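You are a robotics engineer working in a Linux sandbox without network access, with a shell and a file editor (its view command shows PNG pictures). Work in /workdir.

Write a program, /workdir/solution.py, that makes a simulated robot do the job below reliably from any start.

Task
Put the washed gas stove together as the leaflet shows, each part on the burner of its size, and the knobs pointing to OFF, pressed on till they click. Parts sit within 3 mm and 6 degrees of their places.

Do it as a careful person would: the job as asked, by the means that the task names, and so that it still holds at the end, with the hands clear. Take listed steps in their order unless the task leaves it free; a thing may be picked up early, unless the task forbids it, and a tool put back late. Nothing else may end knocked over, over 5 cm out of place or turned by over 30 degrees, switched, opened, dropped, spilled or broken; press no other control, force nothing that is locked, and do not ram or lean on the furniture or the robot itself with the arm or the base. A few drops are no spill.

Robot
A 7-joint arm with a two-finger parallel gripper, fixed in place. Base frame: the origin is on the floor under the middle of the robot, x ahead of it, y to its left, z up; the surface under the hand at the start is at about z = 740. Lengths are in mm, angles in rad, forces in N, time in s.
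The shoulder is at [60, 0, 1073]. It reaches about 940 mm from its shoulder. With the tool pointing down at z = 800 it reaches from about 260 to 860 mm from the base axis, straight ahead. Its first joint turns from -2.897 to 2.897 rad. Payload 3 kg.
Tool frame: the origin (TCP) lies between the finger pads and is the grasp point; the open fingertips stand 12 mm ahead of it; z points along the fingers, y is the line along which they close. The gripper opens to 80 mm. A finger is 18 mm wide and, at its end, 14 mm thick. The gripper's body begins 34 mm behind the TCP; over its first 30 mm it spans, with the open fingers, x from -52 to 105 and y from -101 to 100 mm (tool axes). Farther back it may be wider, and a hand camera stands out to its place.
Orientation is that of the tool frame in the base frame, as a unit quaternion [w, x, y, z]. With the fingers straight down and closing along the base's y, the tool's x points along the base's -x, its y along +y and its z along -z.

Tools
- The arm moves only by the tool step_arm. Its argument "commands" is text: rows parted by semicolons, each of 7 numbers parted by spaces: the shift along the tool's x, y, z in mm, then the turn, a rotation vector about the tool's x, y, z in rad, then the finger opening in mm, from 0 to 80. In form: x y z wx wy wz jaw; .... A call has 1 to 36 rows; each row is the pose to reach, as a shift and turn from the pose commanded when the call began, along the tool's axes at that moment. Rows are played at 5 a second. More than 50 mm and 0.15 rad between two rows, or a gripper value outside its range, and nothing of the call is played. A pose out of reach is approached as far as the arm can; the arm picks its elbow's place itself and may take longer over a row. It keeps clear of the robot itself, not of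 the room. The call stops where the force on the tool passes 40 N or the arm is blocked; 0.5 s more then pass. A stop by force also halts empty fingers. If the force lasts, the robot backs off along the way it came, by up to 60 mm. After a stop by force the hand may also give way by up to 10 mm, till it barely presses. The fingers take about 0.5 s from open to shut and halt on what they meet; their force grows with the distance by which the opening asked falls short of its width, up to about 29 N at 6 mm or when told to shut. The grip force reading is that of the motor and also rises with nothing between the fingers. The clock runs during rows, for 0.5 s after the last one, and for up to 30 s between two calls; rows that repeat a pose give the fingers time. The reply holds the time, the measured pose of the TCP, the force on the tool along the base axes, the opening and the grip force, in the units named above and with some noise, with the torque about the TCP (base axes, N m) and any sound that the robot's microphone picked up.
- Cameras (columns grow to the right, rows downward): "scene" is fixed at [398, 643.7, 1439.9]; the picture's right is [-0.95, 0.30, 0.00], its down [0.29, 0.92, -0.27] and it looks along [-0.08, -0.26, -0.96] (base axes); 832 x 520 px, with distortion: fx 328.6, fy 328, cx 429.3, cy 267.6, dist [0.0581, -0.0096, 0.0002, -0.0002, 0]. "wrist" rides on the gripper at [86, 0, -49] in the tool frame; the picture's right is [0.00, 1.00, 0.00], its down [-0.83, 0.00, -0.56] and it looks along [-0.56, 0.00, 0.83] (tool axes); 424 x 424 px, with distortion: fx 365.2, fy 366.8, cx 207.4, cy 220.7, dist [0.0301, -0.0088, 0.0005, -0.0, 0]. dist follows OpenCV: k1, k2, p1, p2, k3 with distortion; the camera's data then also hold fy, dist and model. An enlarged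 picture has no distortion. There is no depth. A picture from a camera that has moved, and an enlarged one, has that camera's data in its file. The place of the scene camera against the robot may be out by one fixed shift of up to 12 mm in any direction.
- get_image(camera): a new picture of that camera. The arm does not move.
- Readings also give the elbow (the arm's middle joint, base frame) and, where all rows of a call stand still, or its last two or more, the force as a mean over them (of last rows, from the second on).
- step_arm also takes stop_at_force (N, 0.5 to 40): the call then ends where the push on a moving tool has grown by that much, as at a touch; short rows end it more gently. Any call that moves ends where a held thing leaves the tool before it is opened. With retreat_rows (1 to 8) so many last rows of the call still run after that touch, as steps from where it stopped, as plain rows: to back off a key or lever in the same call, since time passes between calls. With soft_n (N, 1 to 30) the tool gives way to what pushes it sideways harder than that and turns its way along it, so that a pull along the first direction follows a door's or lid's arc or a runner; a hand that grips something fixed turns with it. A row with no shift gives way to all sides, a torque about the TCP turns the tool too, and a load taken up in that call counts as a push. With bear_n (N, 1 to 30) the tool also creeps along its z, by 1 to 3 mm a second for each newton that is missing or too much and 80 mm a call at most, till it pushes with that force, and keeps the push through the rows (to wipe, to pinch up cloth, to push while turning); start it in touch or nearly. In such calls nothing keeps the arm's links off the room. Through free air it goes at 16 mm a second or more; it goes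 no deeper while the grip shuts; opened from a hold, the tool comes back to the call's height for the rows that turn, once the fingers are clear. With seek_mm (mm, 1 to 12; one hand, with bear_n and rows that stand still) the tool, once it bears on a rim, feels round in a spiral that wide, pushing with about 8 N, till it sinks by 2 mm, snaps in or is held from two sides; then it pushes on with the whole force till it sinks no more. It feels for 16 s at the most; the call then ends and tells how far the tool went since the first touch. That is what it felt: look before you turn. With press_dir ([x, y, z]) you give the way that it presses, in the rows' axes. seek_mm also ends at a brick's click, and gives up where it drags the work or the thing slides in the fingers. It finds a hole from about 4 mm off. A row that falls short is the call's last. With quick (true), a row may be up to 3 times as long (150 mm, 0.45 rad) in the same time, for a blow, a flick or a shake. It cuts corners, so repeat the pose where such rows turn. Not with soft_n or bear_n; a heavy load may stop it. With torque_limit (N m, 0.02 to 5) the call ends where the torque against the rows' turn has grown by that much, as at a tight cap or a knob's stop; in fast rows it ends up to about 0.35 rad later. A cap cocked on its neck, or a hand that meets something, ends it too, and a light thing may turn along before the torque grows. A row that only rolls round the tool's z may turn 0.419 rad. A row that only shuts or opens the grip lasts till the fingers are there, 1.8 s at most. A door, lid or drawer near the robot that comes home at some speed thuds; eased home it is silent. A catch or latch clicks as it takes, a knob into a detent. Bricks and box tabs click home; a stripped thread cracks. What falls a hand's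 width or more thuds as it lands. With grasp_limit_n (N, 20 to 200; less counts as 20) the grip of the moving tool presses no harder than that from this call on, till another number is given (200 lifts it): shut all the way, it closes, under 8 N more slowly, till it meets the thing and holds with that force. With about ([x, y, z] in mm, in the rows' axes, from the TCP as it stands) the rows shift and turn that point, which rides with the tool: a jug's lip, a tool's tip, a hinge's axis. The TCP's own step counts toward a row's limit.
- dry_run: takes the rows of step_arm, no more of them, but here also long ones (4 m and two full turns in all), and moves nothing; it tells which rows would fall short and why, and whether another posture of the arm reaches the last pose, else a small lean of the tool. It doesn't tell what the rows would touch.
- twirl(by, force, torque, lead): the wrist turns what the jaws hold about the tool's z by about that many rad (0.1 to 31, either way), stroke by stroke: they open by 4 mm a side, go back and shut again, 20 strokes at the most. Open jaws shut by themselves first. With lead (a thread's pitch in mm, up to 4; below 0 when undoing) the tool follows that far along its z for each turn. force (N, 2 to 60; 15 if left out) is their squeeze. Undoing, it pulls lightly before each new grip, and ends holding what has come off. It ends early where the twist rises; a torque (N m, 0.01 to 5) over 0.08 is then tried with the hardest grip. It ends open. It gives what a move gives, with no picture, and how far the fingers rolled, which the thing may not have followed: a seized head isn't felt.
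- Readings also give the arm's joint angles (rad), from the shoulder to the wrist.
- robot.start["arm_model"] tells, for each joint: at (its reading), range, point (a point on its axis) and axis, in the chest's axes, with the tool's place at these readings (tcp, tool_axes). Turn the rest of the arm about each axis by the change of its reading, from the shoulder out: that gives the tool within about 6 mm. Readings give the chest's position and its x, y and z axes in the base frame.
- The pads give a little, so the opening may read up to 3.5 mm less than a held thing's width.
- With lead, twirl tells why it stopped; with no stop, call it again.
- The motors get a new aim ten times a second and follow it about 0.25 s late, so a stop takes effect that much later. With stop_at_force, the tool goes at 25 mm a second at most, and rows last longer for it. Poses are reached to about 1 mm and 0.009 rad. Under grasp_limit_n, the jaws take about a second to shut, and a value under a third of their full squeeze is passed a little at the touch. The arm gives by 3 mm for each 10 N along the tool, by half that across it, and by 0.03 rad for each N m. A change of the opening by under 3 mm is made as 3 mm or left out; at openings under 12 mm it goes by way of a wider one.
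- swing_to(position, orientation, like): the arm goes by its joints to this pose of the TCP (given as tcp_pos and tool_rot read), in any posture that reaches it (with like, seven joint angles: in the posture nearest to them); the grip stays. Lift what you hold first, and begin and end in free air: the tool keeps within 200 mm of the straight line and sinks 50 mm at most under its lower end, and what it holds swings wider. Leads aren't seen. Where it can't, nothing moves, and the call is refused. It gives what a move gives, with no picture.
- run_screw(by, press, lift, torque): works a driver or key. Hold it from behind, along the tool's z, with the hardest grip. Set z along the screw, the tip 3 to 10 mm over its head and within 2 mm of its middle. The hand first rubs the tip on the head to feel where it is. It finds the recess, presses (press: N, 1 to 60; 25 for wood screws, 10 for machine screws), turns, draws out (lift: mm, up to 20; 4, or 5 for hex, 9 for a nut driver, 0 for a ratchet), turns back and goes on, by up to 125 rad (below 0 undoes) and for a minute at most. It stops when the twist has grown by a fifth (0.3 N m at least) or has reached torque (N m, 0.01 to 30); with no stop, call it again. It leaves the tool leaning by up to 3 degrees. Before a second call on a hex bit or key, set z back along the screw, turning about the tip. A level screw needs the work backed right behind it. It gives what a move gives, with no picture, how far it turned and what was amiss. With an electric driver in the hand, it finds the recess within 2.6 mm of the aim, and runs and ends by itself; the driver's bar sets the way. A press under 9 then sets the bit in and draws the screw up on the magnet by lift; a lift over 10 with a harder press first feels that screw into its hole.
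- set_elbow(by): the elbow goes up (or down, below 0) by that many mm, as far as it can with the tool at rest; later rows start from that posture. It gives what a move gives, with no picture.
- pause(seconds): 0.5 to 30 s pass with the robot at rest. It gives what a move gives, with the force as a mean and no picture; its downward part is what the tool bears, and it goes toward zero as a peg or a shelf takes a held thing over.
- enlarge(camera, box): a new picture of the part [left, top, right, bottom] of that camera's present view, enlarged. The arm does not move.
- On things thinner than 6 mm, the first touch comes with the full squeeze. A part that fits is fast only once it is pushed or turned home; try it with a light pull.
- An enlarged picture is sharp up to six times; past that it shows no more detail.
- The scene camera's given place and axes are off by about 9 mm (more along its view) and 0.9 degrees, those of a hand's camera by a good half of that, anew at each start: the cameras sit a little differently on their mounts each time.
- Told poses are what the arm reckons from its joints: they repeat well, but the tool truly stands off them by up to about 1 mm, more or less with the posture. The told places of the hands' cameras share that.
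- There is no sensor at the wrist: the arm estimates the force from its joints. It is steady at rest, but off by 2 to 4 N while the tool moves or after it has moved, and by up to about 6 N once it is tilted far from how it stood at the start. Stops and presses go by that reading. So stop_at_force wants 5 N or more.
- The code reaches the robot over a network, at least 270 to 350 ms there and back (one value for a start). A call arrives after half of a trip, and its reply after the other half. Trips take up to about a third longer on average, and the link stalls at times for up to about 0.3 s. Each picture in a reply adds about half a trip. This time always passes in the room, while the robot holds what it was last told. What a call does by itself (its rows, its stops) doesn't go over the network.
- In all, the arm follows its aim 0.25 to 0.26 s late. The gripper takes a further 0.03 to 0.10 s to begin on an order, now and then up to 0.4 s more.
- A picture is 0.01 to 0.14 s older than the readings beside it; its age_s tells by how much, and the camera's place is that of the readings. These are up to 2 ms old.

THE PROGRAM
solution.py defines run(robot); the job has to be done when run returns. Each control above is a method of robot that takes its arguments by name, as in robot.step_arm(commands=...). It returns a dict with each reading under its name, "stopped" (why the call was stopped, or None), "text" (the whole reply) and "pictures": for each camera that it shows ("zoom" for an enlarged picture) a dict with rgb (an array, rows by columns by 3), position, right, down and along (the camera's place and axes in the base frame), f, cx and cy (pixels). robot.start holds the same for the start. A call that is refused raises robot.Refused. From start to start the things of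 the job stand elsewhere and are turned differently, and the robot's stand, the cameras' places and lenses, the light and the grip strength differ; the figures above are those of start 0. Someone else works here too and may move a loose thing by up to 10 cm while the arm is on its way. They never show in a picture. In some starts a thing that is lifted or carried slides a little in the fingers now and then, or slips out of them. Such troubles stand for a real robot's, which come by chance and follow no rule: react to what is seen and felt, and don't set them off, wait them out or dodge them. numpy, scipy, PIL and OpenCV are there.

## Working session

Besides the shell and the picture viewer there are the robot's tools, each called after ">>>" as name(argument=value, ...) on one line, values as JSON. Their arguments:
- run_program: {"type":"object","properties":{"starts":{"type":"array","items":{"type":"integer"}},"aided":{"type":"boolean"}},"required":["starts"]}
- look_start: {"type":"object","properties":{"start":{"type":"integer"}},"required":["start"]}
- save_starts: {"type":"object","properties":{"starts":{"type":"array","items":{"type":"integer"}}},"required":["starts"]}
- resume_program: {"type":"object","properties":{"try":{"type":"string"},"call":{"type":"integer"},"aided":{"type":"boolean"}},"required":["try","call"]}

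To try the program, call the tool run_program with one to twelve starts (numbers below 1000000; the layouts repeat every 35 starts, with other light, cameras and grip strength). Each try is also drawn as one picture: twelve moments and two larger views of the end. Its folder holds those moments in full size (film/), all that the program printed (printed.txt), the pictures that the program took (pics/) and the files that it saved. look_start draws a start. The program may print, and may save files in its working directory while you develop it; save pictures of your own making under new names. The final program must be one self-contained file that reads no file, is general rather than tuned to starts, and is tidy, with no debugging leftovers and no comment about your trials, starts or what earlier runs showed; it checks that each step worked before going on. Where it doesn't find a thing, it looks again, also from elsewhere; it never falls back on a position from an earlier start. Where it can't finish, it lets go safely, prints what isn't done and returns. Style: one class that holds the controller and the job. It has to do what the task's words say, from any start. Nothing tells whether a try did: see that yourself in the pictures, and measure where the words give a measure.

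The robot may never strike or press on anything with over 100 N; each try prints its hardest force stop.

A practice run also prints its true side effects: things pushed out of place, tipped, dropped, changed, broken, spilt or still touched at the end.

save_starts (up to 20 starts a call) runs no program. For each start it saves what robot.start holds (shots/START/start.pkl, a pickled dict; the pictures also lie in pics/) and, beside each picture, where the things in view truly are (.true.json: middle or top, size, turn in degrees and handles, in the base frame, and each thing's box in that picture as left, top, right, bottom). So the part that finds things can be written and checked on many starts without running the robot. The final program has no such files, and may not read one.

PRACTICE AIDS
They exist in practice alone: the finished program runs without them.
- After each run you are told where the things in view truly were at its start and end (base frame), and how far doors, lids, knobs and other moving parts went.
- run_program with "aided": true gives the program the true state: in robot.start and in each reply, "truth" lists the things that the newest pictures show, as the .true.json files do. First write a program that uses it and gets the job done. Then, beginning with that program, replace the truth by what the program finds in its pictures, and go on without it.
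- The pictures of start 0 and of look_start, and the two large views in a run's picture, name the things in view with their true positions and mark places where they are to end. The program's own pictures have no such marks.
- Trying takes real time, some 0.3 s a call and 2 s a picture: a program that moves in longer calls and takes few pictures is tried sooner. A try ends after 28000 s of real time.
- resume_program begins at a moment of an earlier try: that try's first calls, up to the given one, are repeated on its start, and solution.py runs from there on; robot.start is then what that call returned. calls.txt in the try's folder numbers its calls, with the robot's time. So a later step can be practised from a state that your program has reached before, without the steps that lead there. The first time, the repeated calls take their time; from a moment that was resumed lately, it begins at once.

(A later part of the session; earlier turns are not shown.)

View /workdir/tmp/a.png

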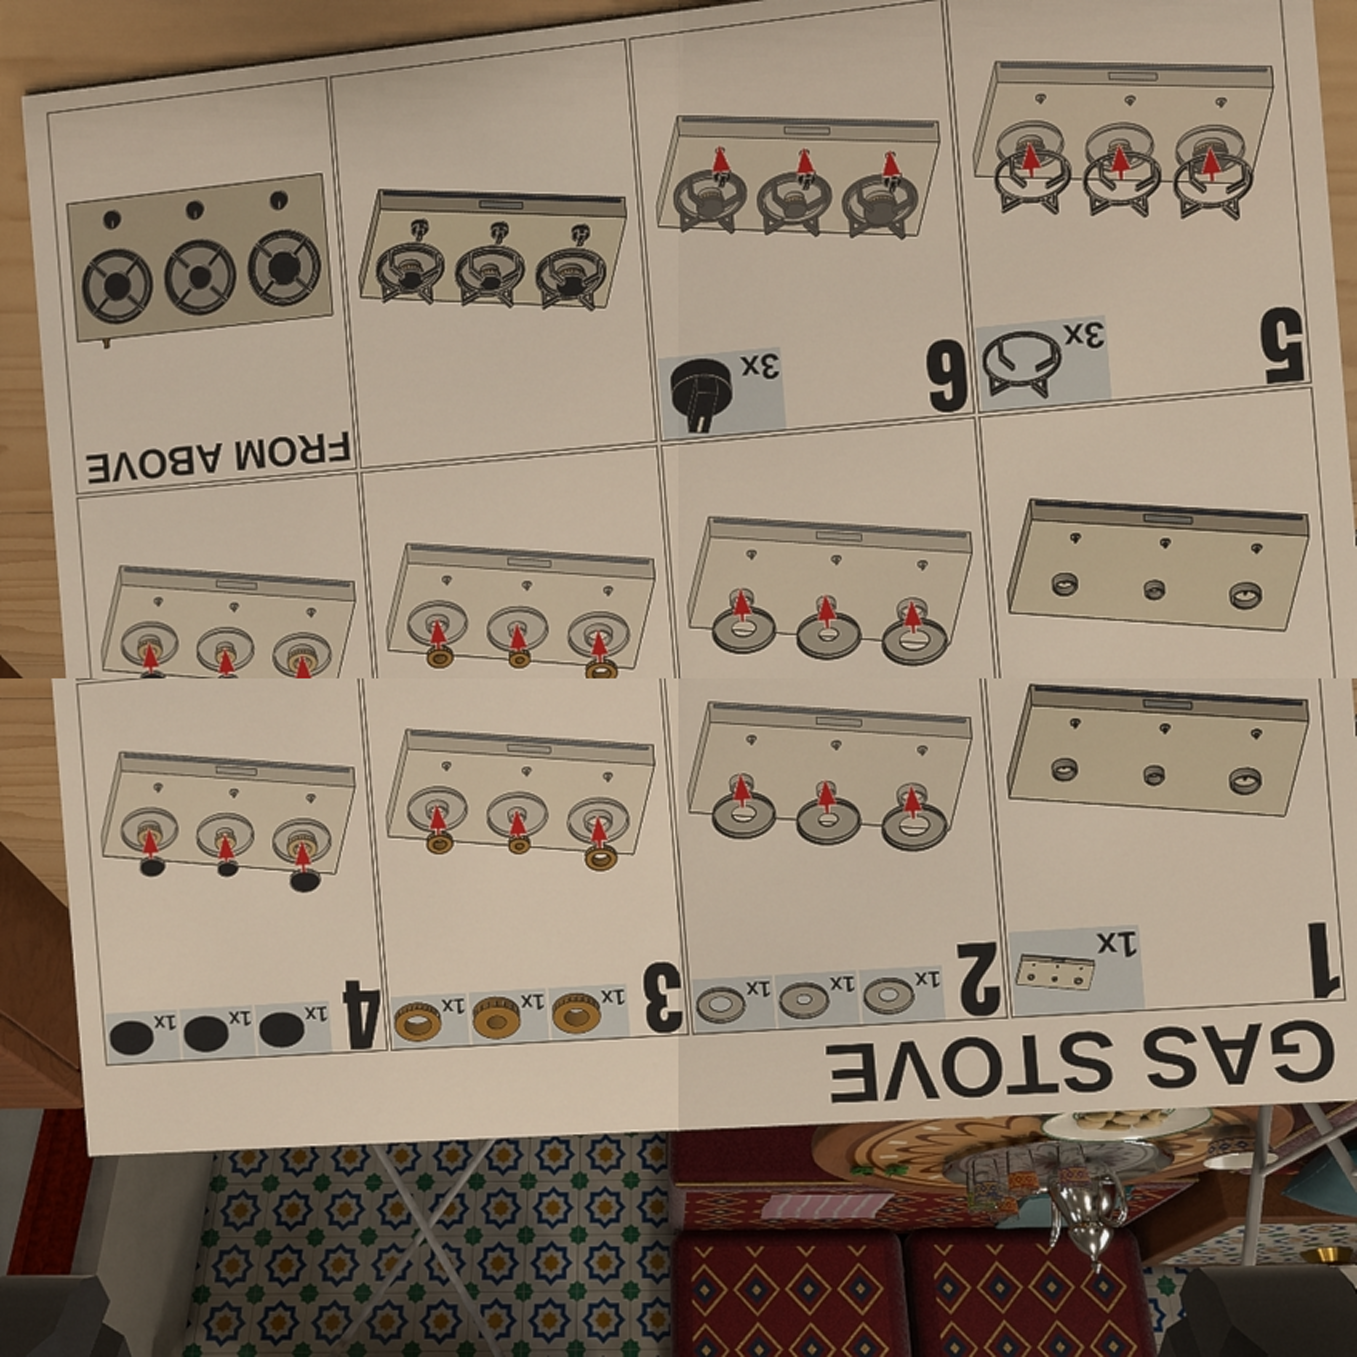

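View /workdir/runs/004_start0/film.png

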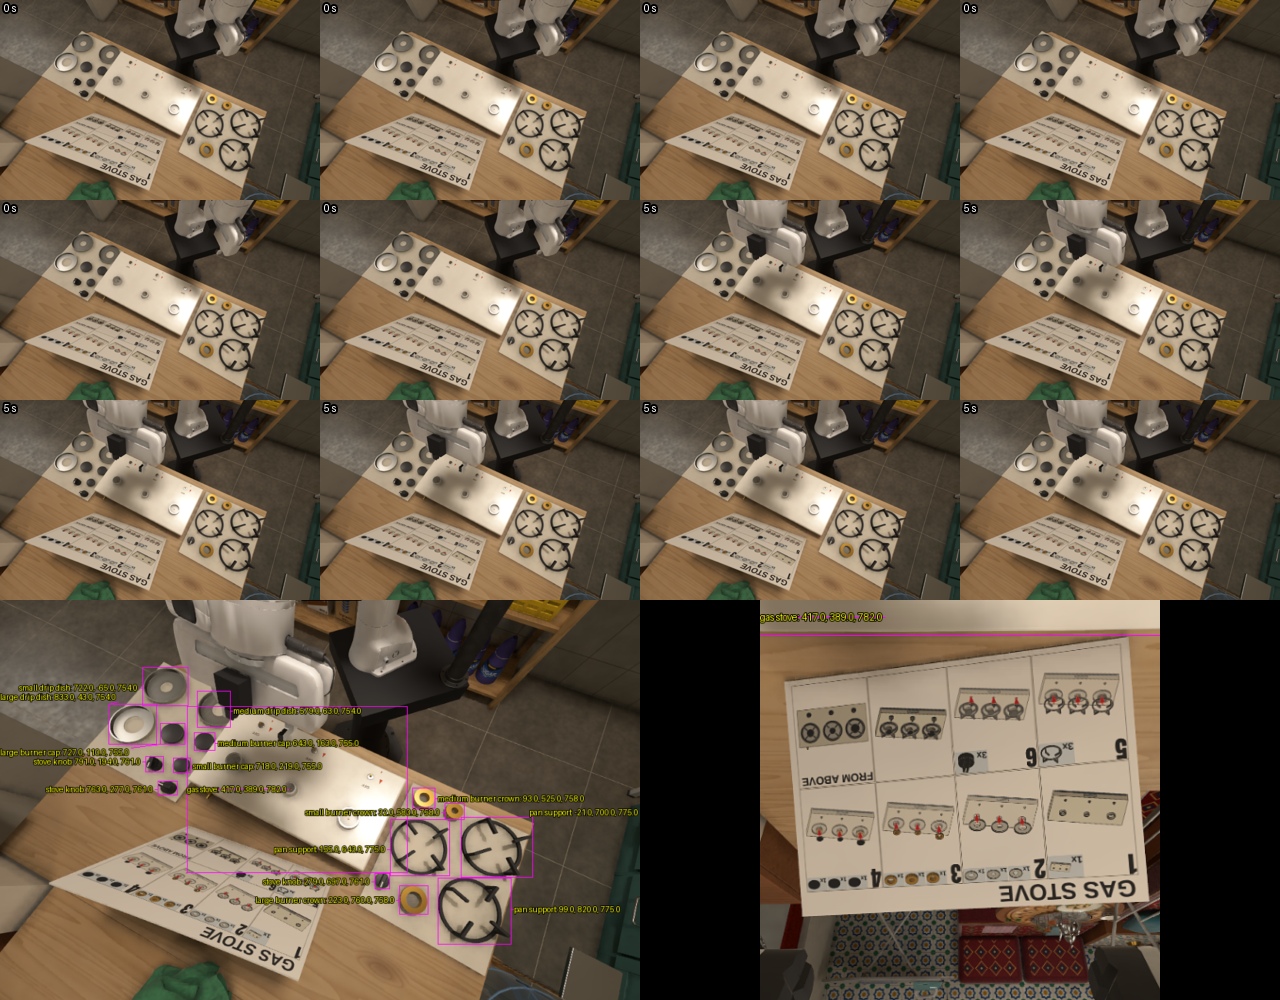

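```bash
cd /workdir; cat > tmp/xlib.py <<'E'
import numpy as np, pickle, json
from scipy.spatial.transform import Rotation as Rot
import cv2

def q2R(q): return Rot.from_quat([q[1],q[2],q[3],q[0]]).as_matrix()
def down(yaw):
    c,s=np.cos(yaw),np.sin(yaw)
    return np.array([[c,-s,0],[s,c,0],[0,0,1]])@np.diag([-1.,1,-1])
CAMP=np.array([86,0,-49.]); CAMA=np.array([-0.5626,0,0.8268])
class X:
    def __init__(s,r):
        s.r=r; s.p=np.array(r.start['tcp_pos']); s.R=q2R(r.start['tool_rot']); s.jaw=80; s.n=0; s.log=[]
    def go(s,p,R,**kw):
        p=np.array(p,float)
        d=s.R.T@(p-s.p); w=Rot.from_matrix(s.R.T@R).as_rotvec()
        n=int(max(np.linalg.norm(d)/45,np.linalg.norm(w)/0.14))+1
        rows=[list(d*(i/n))+list(w*(i/n))+[s.jaw] for i in range(1,n+1)]
        rows.append(rows[-1])
        o=s.r.step_arm(commands='; '.join(' '.join('%.4f'%v for v in r) for r in rows),**kw)
        print('go',p.round(1),'->',o['tcp_pos'],o['joint angles'],o['stopped'],o['ft_force'],o['width'])
        s.p=p; s.R=R
        if np.linalg.norm(o['tcp_pos']-p)>3: print(o['text'])
        return o
    def view(s,target,yaw,pitch,dist):
        R=down(yaw)@Rot.from_rotvec([0,np.arcsin(0.5626)-pitch,0]).as_matrix()
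        cam=np.array(target)-dist*R@CAMA
        return s.go(cam-R@CAMP,R)
    def pic(s,tag):
        o=s.r.get_image(camera='wrist'); s.log.append((tag,o['pictures']['wrist'],o['tcp_pos'],o['tool_rot'])); s.last=o['pictures']['wrist']; return o
    def zoom(s,tag,P,size):
        c=s.last; d=np.array(P)-c['position']; z=d@c['along']
        u=c['cx']+c['f']*(d@c['right'])/z; v=c['cy']+c['f']*(d@c['down'])/z; h=c['f']*size/z/2
        h=max(h,36); u=np.clip(u,h,424-h); v=np.clip(v,h,424-h)
        o=s.r.enlarge(camera='wrist',box=[int(u-h),int(v-h),int(u-h)+int(2*h),int(v-h)+int(2*h)])
        s.log.append((tag,o['pictures']['zoom'],o['tcp_pos'],o['tool_rot'])); return o
    def save(s): pickle.dump(s.log,open('log.pkl','wb'))
E
cp tmp/xlib.py solution.py; cat >> solution.py <<'E'
def run(robot):
    x=X(robot); D=np.radians
    T={}
    for t in robot.start['truth']: T.setdefault(t['name'],[]).append(np.array(t['centre']))
    a=D(-45); ex=np.array([np.cos(a),np.sin(a),0]); ey=np.array([-np.sin(a),np.cos(a),0]); c=np.array([417,389,0.])
    S=lambda u,v,z: c+ex*u+ey*v+[0,0,z]
    yaw=D(45)
    x.view(S(0,300,900),yaw,D(60),430); x.pic('leaf')
    z=robot.enlarge(camera='wrist',box=[20,60,110,150]); x.log.append(('above',z['pictures']['zoom'],0,0))
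    z=robot.enlarge(camera='wrist',box=[105,55,195,145]); x.log.append(('final',z['pictures']['zoom'],0,0))
    x.view(S(0,0,800),yaw,D(10),380); x.pic('stove')
    for u in (-165,0,165):
        x.view(S(u,-30,810),yaw,D(5),260); x.pic('burner_top')
        x.zoom('socket_top',S(u,30,815),70); x.zoom('stem_top',S(u,-90,815),70)
    x.view(S(0,-30,810),yaw,D(45),260); x.pic('burner_side')
    x.zoom('socket_side',S(0,30,815),70); x.zoom('stem_side',S(0,-90,815),50)
    x.view(S(0,-90,810),yaw,D(30),260);
    for n,i,sz in [('medium drip dish',0,150),('medium burner cap',0,75),('stove knob',1,55),('large burner crown',0,80),('pan support',1,180),('stove knob',0,55)]:
        P=T[n][i]; yw=np.arctan2(P[1],P[0])
        x.view(P+[0,0,60],yw,D(20),260)
        x.view(P,yw,D(0),260); x.pic(n); x.zoom(n+' top',P,sz)
        x.view(P,yw,D(45),290); x.pic(n); x.zoom(n+' side',P,sz)
        x.view(P+[0,0,60],yw,D(20),260)
    x.save()
E
```

```text
(no output)
```

>>> run_program(starts=[0], aided=true)

```text
start 0: the program crashed; ended at 3 s after 2 calls; force stops 0; side effects: none; picture: runs/005_start0/film.png
truly, at the start (base frame, mm): gas stove middle [417.0, 389.0, 782.0], turned -45.0 degrees; large drip dish middle [833.0, 43.0, 754.0], turned -46.0 degrees; large burner crown middle [223.0, 760.0, 758.0], turned -45.0 degrees; large burner cap middle [727.0, 110.0, 755.0], turned -46.0 degrees; pan support middle [-21.0, 700.0, 775.0], turned -45.0 degrees; small drip dish middle [722.0, -65.0, 754.0], turned -46.0 degrees; small burner crown middle [32.0, 583.0, 758.0], turned -45.0 degrees; small burner cap middle [718.0, 219.0, 755.0], turned -46.0 degrees; pan support middle [155.0, 643.0, 775.0], turned -30.0 degrees; medium drip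 dish middle [579.0, 63.0, 754.0], turned -50.0 degrees; medium burner crown middle [93.0, 525.0, 758.0], turned -45.0 degrees; medium burner cap middle [643.0, 163.0, 755.0], turned 121.0 degrees; pan support middle [99.0, 820.0, 775.0], turned -15.0 degrees; stove knob middle [279.0, 697.0, 761.0], turned -45.0 degrees; stove knob middle [763.0, 277.0, 761.0], turned -127.0 degrees; stove knob middle [791.0, 194.0, 761.0], turned -26.0 degrees
truly, at the end (base frame, mm): gas stove middle [417.0, 389.0, 782.0], turned -45.0 degrees; large drip dish middle [833.0, 43.0, 754.0], turned -46.0 degrees; large burner crown middle [223.0, 760.0, 758.0], turned -45.0 degrees; large burner cap middle [727.0, 110.0, 755.0], turned -46.0 degrees; pan support middle [-21.0, 700.0, 775.0], turned -45.0 degrees; small drip dish middle [722.0, -65.0, 754.0], turned -46.0 degrees; small burner crown middle [32.0, 583.0, 758.0], turned -45.0 degrees; small burner cap middle [718.0, 219.0, 755.0], turned -46.0 degrees; pan support middle [155.0, 643.0, 775.0], turned -30.0 degrees; medium drip dish middle [579.0, 63.0, 754.0], turned -50.0 degrees; medium burner crown middle [93.0, 525.0, 758.0], turned -45.0 degrees; medium burner cap middle [643.0, 163.0, 755.0], turned 121.0 degrees; pan support middle [99.0, 820.0, 775.0], turned -15.0 degrees; stove knob middle [279.0, 697.0, 761.0], turned -45.0 degrees; stove knob middle [763.0, 277.0, 761.0], turned -127.0 degrees; stove knob middle [791.0, 194.0, 761.0], turned -26.0 degrees
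go [ 435.6  407.6 1108.3] -> [435.6, 407.2, 1108.4] [1.243, -0.213, -0.407, 2.346, -0.199, 0.552, 0.183] None [-0.4, 1.3, -0.1] 80.0
Traceback (most recent call last):
  File "solution.py", line 44, in run
    x.view(S(0,300,900),yaw,D(60),430); x.pic('leaf')
                                        ~~~~~^^^^^^^^
  File "solution.py", line 29, in pic
    o=s.r.get_image(camera='wrist'); s.log.append((tag,o['pictures']['wrist'],o['tcp_pos'],o['tool_rot'])); s.last=o['pictures']['wrist']; return o
                                                                              ~^^^^^^^^^^^
KeyError: 'tcp_pos'
```

```bash
cd /workdir; python3 - <<'E'
for f in ('tmp/xlib.py','solution.py'):
    s=open(f).read()
    s=s.replace("o['pictures']['wrist'],o['tcp_pos'],o['tool_rot']","o['pictures']['wrist'],s.o['tcp_pos'],s.o['tool_rot']").replace("o['pictures']['zoom'],o['tcp_pos'],o['tool_rot']","o['pictures']['zoom'],s.o['tcp_pos'],s.o['tool_rot']").replace("s.p=p; s.R=R\n","s.p=p; s.R=R; s.o=o\n")
    open(f,'w').write(s)
E
sed -i "s/x.pic('leaf')/o=x.pic('leaf'); print(o.keys(), o['text'])/" solution.py
```

```text
(no output)
```

>>> run_program(starts=[0], aided=true)

```text
start 0: the program ran to its end; ended at 84 s after 71 calls; force stops 0; side effects: none; picture: runs/006_start0/film.png
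truly, at the start (base frame, mm): gas stove middle [417.0, 389.0, 782.0], turned -45.0 degrees; large drip dish middle [833.0, 43.0, 754.0], turned -46.0 degrees; large burner crown middle [223.0, 760.0, 758.0], turned -45.0 degrees; large burner cap middle [727.0, 110.0, 755.0], turned -46.0 degrees; pan support middle [-21.0, 700.0, 775.0], turned -45.0 degrees; small drip dish middle [722.0, -65.0, 754.0], turned -46.0 degrees; small burner crown middle [32.0, 583.0, 758.0], turned -45.0 degrees; small burner cap middle [718.0, 219.0, 755.0], turned -46.0 degrees; pan support middle [155.0, 643.0, 775.0], turned -30.0 degrees; medium drip dish middle [579.0, 63.0, 754.0], turned -50.0 degrees; medium burner crown middle [93.0, 525.0, 758.0], turned -45.0 degrees; medium burner cap middle [643.0, 163.0, 755.0], turned 121.0 degrees; pan support middle [99.0, 820.0, 775.0], turned -15.0 degrees; stove knob middle [279.0, 697.0, 761.0], turned -45.0 degrees; stove knob middle [763.0, 277.0, 761.0], turned -127.0 degrees; stove knob middle [791.0, 194.0, 761.0], turned -26.0 degrees
truly, at the end (base frame, mm): gas stove middle [417.0, 387.0, 782.0], turned -44.0 degrees; large drip dish middle [833.0, 43.0, 754.0], turned -46.0 degrees; large burner crown middle [223.0, 760.0, 758.0], turned -45.0 degrees; large burner cap middle [727.0, 110.0, 755.0], turned -46.0 degrees; pan support middle [-21.0, 700.0, 775.0], turned -45.0 degrees; small drip dish middle [722.0, -65.0, 754.0], turned -46.0 degrees; small burner cap middle [718.0, 219.0, 755.0], turned -46.0 degrees; pan support middle [155.0, 643.0, 775.0], turned -30.0 degrees; medium drip dish middle [579.0, 63.0, 754.0], turned -50.0 degrees; medium burner cap middle [643.0, 163.0, 755.0], turned 121.0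 degrees; pan support middle [99.0, 820.0, 775.0], turned -15.0 degrees; stove knob middle [279.0, 697.0, 761.0], turned -45.0 degrees; stove knob middle [763.0, 277.0, 761.0], turned -127.0 degrees; stove knob middle [791.0, 194.0, 761.0], turned -26.0 degrees; pan support board middle [113.0, 714.0, 744.0], turned -45.0 degrees; stove leaflet middle [622.0, 603.0, 873.0], turned -37.0 degrees
08, -0.23, -0.1]
width: 80.0
gripper_force: 0.0
joint angles: [0.363, 1.052, 1.412, 2.128, -1.466, 1.375, 1.126]
elbow: [293.9, 176.0, 1217.9]
joints allow a turn about the tool's z of: [0.873, -4.712]
chest position: [0.0, 0.2, 1072.9]
chest axes: [[1.0, 0.0, 0.0], [0.0, 1.0, 0.0], [0.0, 0.0, 1.0]]
go [272.5 680.6 996.7] -> [197.4, 610.6, 937.0] [0.271, 1.065, 1.431, 1.922, -1.426, 1.368, 0.972] None [0.2, 0.3, -0.8] 80.0
t: 76.2
tcp_pos: [197.4, 610.6, 937.0]
tool_rot: [0.144, -0.555, 0.818, -0.046]
ft_force: [0.2, 0.3, -0.8]
moment: [0.02, -0.04, -0.18]
width: 80.0
gripper_force: 0.1
joint angles: [0.271, 1.065, 1.431, 1.922, -1.426, 1.368, 0.972]
elbow: [309.9, 154.0, 1216.2]
joints allow a turn about the tool's z of: [1.047, -4.538]
chest position: [0.0, 0.2, 1072.9]
chest axes: [[1.0, -0.0001, 0.0], [0.0001, 1.0, 0.0], [0.0, 0.0, 1.0]]
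go [295.2 737.4 932.1] -> [236.9, 684.2, 905.8] [0.7, 1.246, 1.267, 1.192, -1.243, 1.693, 0.663] None [-0.3, 0.4, 0.0] 80.0
t: 78.0
tcp_pos: [236.9, 684.2, 905.8]
tool_rot: [-0.002, -0.538, 0.831, -0.141]
ft_force: [-0.3, 0.4, 0.0]
moment: [-0.15, -0.14, -0.08]
width: 80.0
gripper_force: 0.2
joint angles: [0.7, 1.246, 1.267, 1.192, -1.243, 1.693, 0.663]
elbow: [243.9, 258.0, 1149.7]
joints allow a turn about the tool's z of: [1.396, -4.189]
chest position: [0.0, 0.2, 1072.9]
chest axes: [[1.0, 0.0001, 0.0], [-0.0001, 1.0, 0.0], [0.0, 0.0, 1.0]]
go [237.6 593.6 934. ] -> [195.0, 548.0, 842.9] [0.089, 1.019, 1.251, 2.33, -2.133, 1.014, 1.459] None [-1.6, 2.6, 1.7] 80.0
t: 81.1
tcp_pos: [195.0, 548.0, 842.9]
tool_rot: [0.319, -0.551, 0.767, 0.078]
ft_force: [-1.6, 2.6, 1.7]
moment: [-0.19, -0.22, -0.25]
width: 80.0
gripper_force: 0.0
joint angles: [0.089, 1.019, 1.251, 2.33, -2.133, 1.014, 1.459]
elbow: [335.0, 103.2, 1216.9]
joints allow a turn about the tool's z of: [0.873, -5.411]
chest position: [0.0, 0.1, 1072.9]
chest axes: [[1.0, 0.0, 0.0], [0.0, 1.0, 0.0], [0.0, 0.0, 1.0]]
go [272.5 680.6 996.7] -> [197.0, 610.8, 937.4] [0.279, 1.025, 1.405, 1.92, -1.389, 1.332, 0.963] None [0.5, 0.2, -1.0] 80.0
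t: 83.8
tcp_pos: [197.0, 610.8, 937.4]
tool_rot: [0.141, -0.556, 0.818, -0.046]
ft_force: [0.5, 0.2, -1.0]
moment: [0.13, -0.05, -0.05]
width: 80.0
gripper_force: 0.0
joint angles: [0.279, 1.025, 1.405, 1.92, -1.389, 1.332, 0.963]
elbow: [304.1, 155.0, 1226.4]
joints allow a turn about the tool's z of: [1.047, -4.538]
chest position: [0.0, 0.3, 1072.9]
chest axes: [[1.0, 0.0001, 0.0], [-0.0001, 1.0, 0.0], [0.0, 0.0, 1.0]]
```

```bash
cd /workdir; cat > tmp/show.py <<'E'
import pickle,sys,cv2,numpy as np
L=pickle.load(open(sys.argv[1],'rb'))
idx=eval(sys.argv[2]); cols=int(sys.argv[3]) if len(sys.argv)>3 else 4
ims=[]
for i in idx:
    im=L[i][1]['rgb'].copy(); cv2.putText(im,f'{i} {L[i][0]}',(4,16),0,0.5,(255,0,255),1); ims.append(im)
while len(ims)%cols: ims.append(np.zeros_like(ims[0]))
cv2.imwrite('tmp/a.png',np.vstack([np.hstack(ims[i:i+cols]) for i in range(0,len(ims),cols)])[...,::-1])
print(len(L))
E
python3 tmp/show.py runs/006_start0/log.pkl "range(0,16)"; cp tmp/a.png tmp/b.png;  python3 tmp/show.py runs/006_start0/log.pkl "range(16,32)"
```

```text
40
40
```

View /workdir/tmp/b.png

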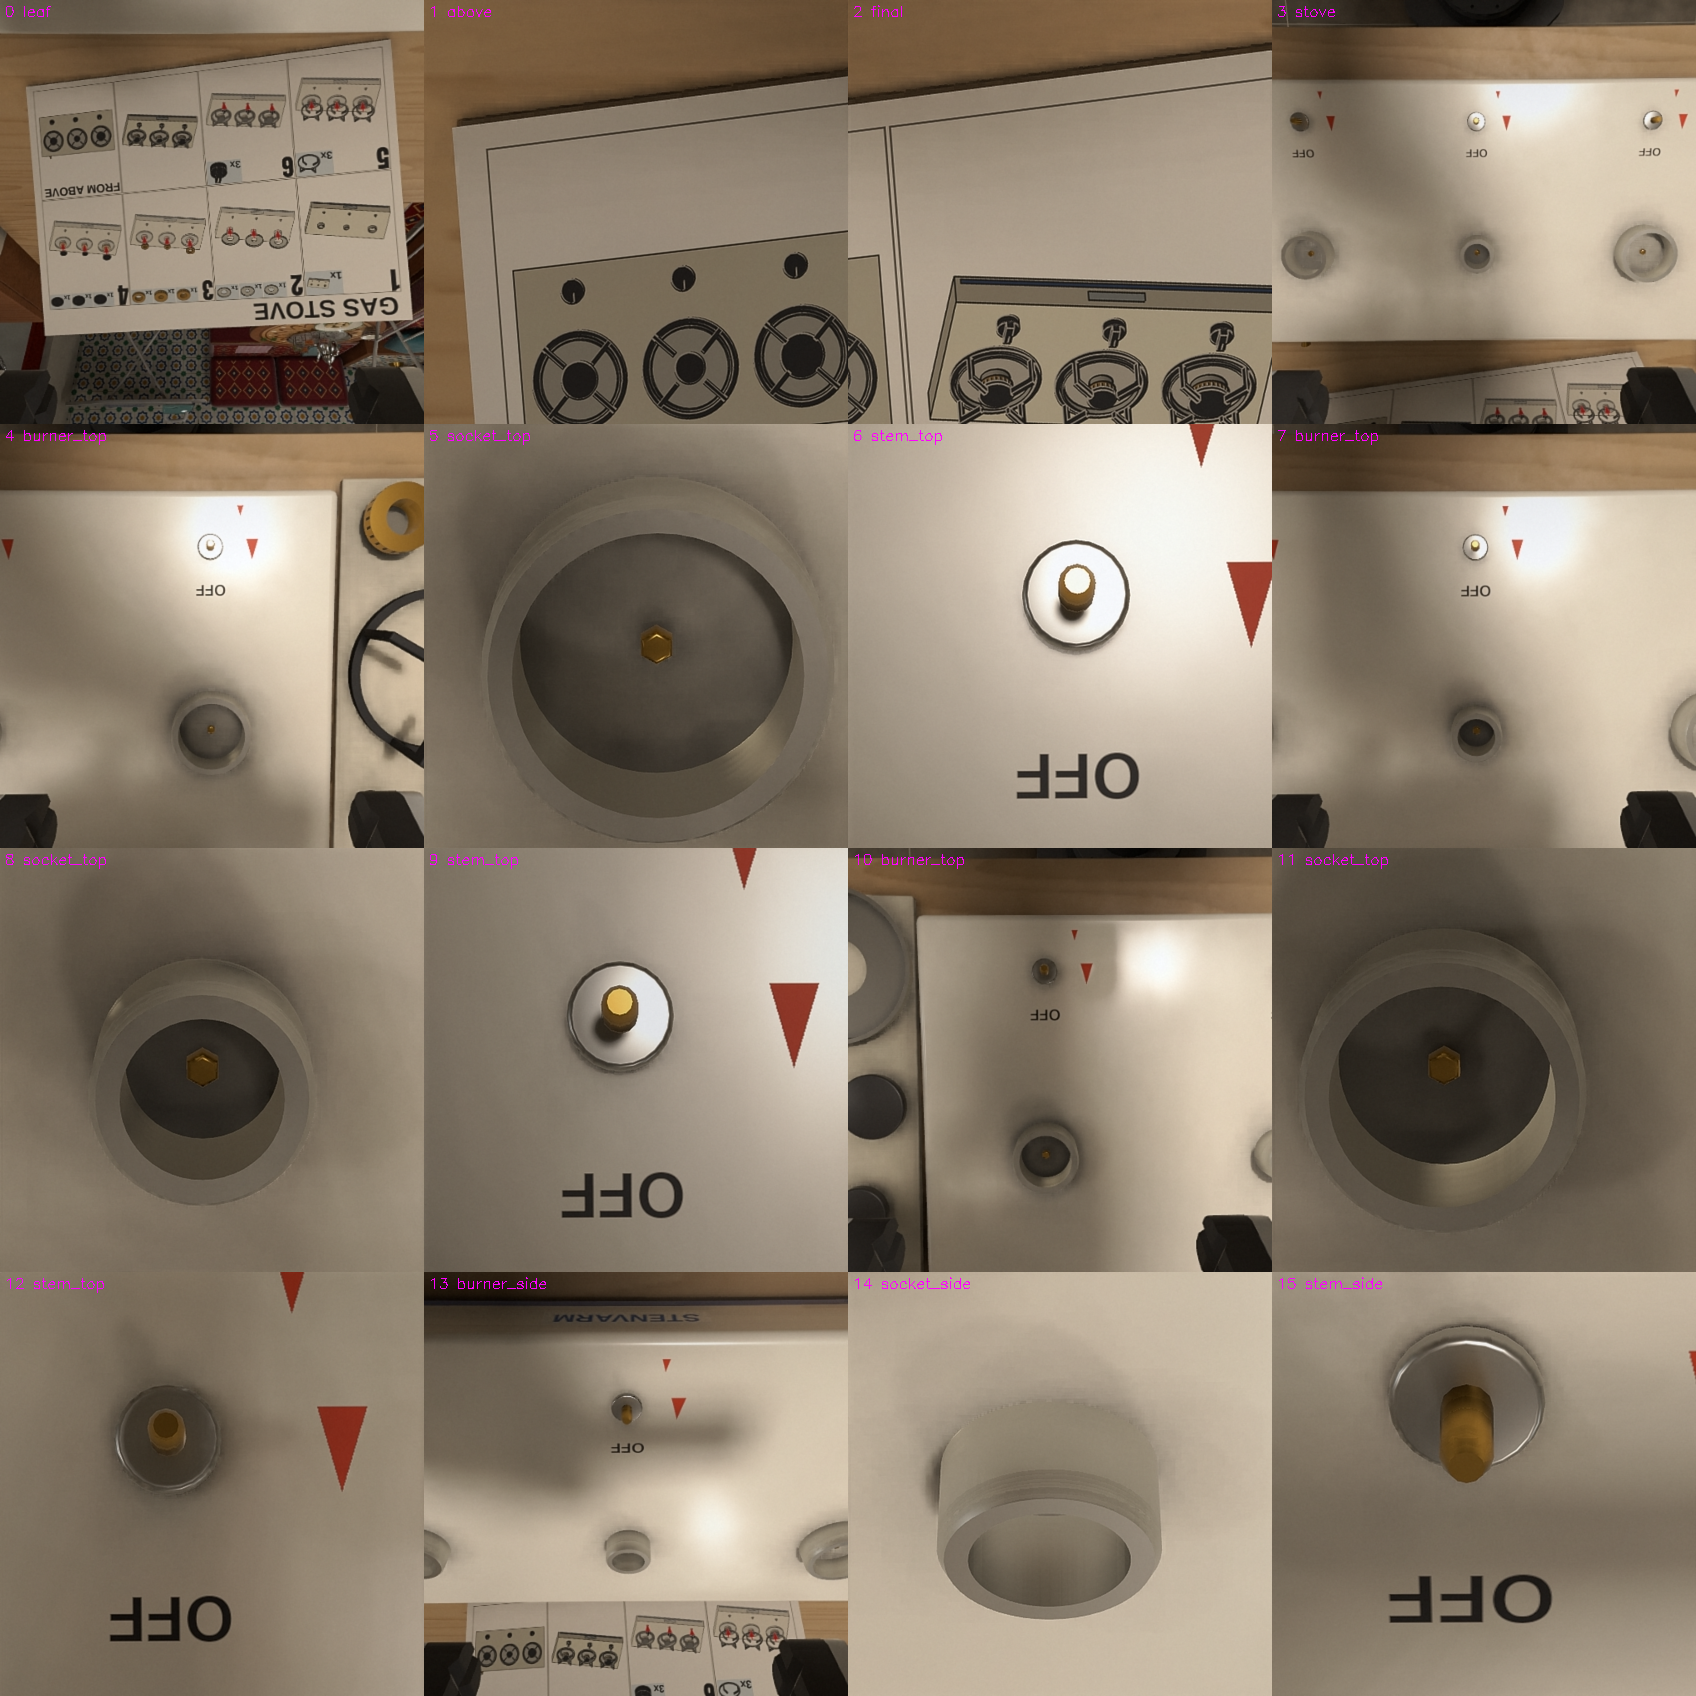

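View /workdir/tmp/a.png

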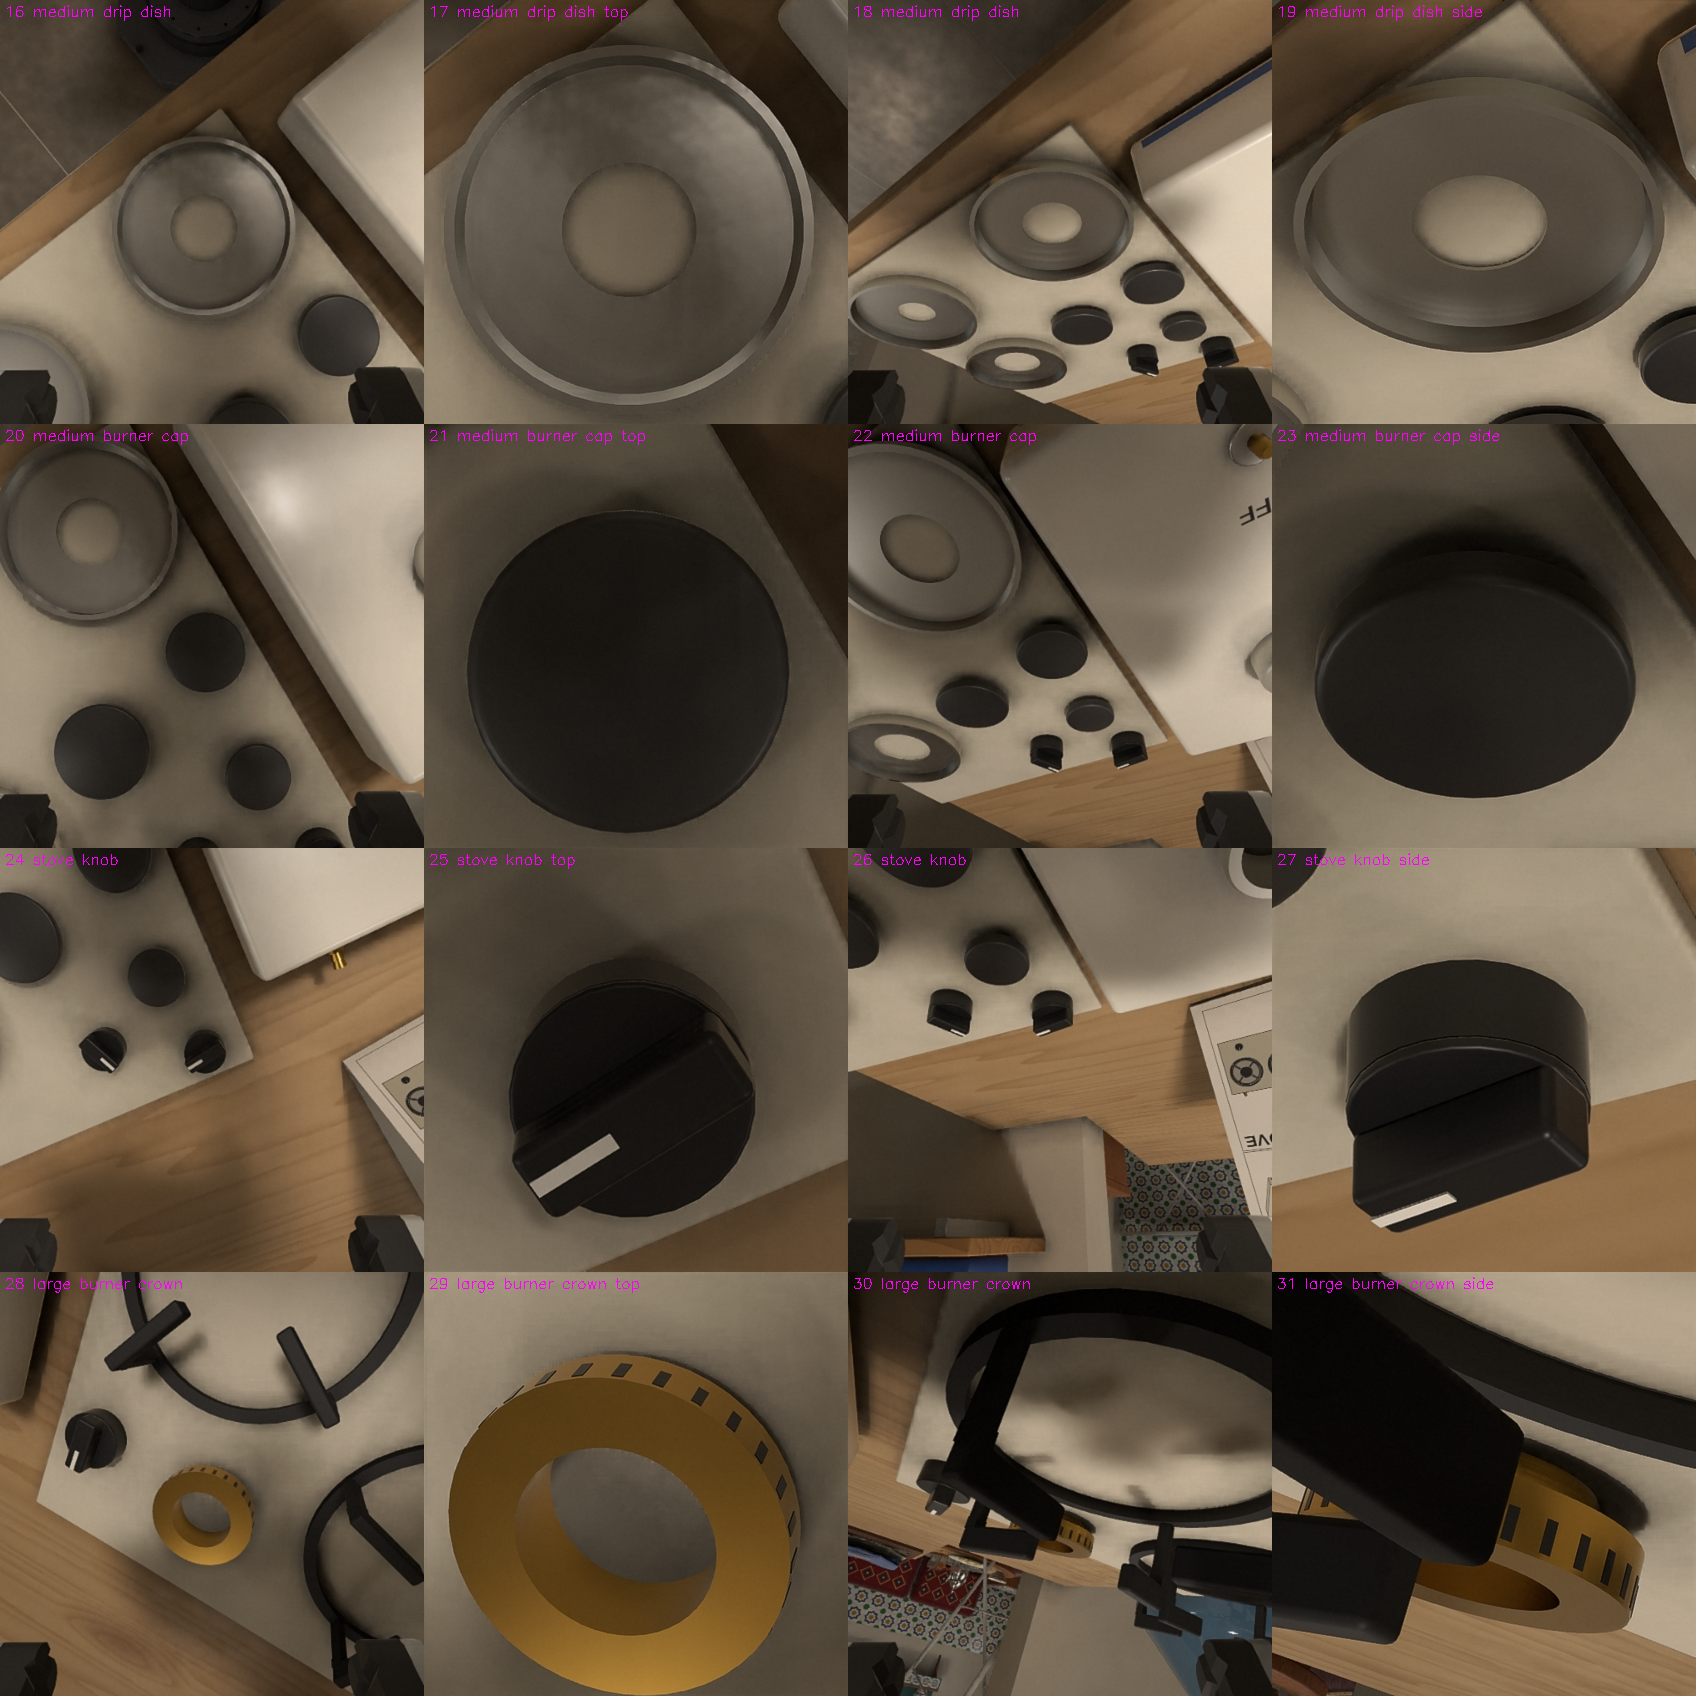

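```bash
cd /workdir; python3 tmp/show.py runs/006_start0/log.pkl "range(32,40)"
```

```text
40
```

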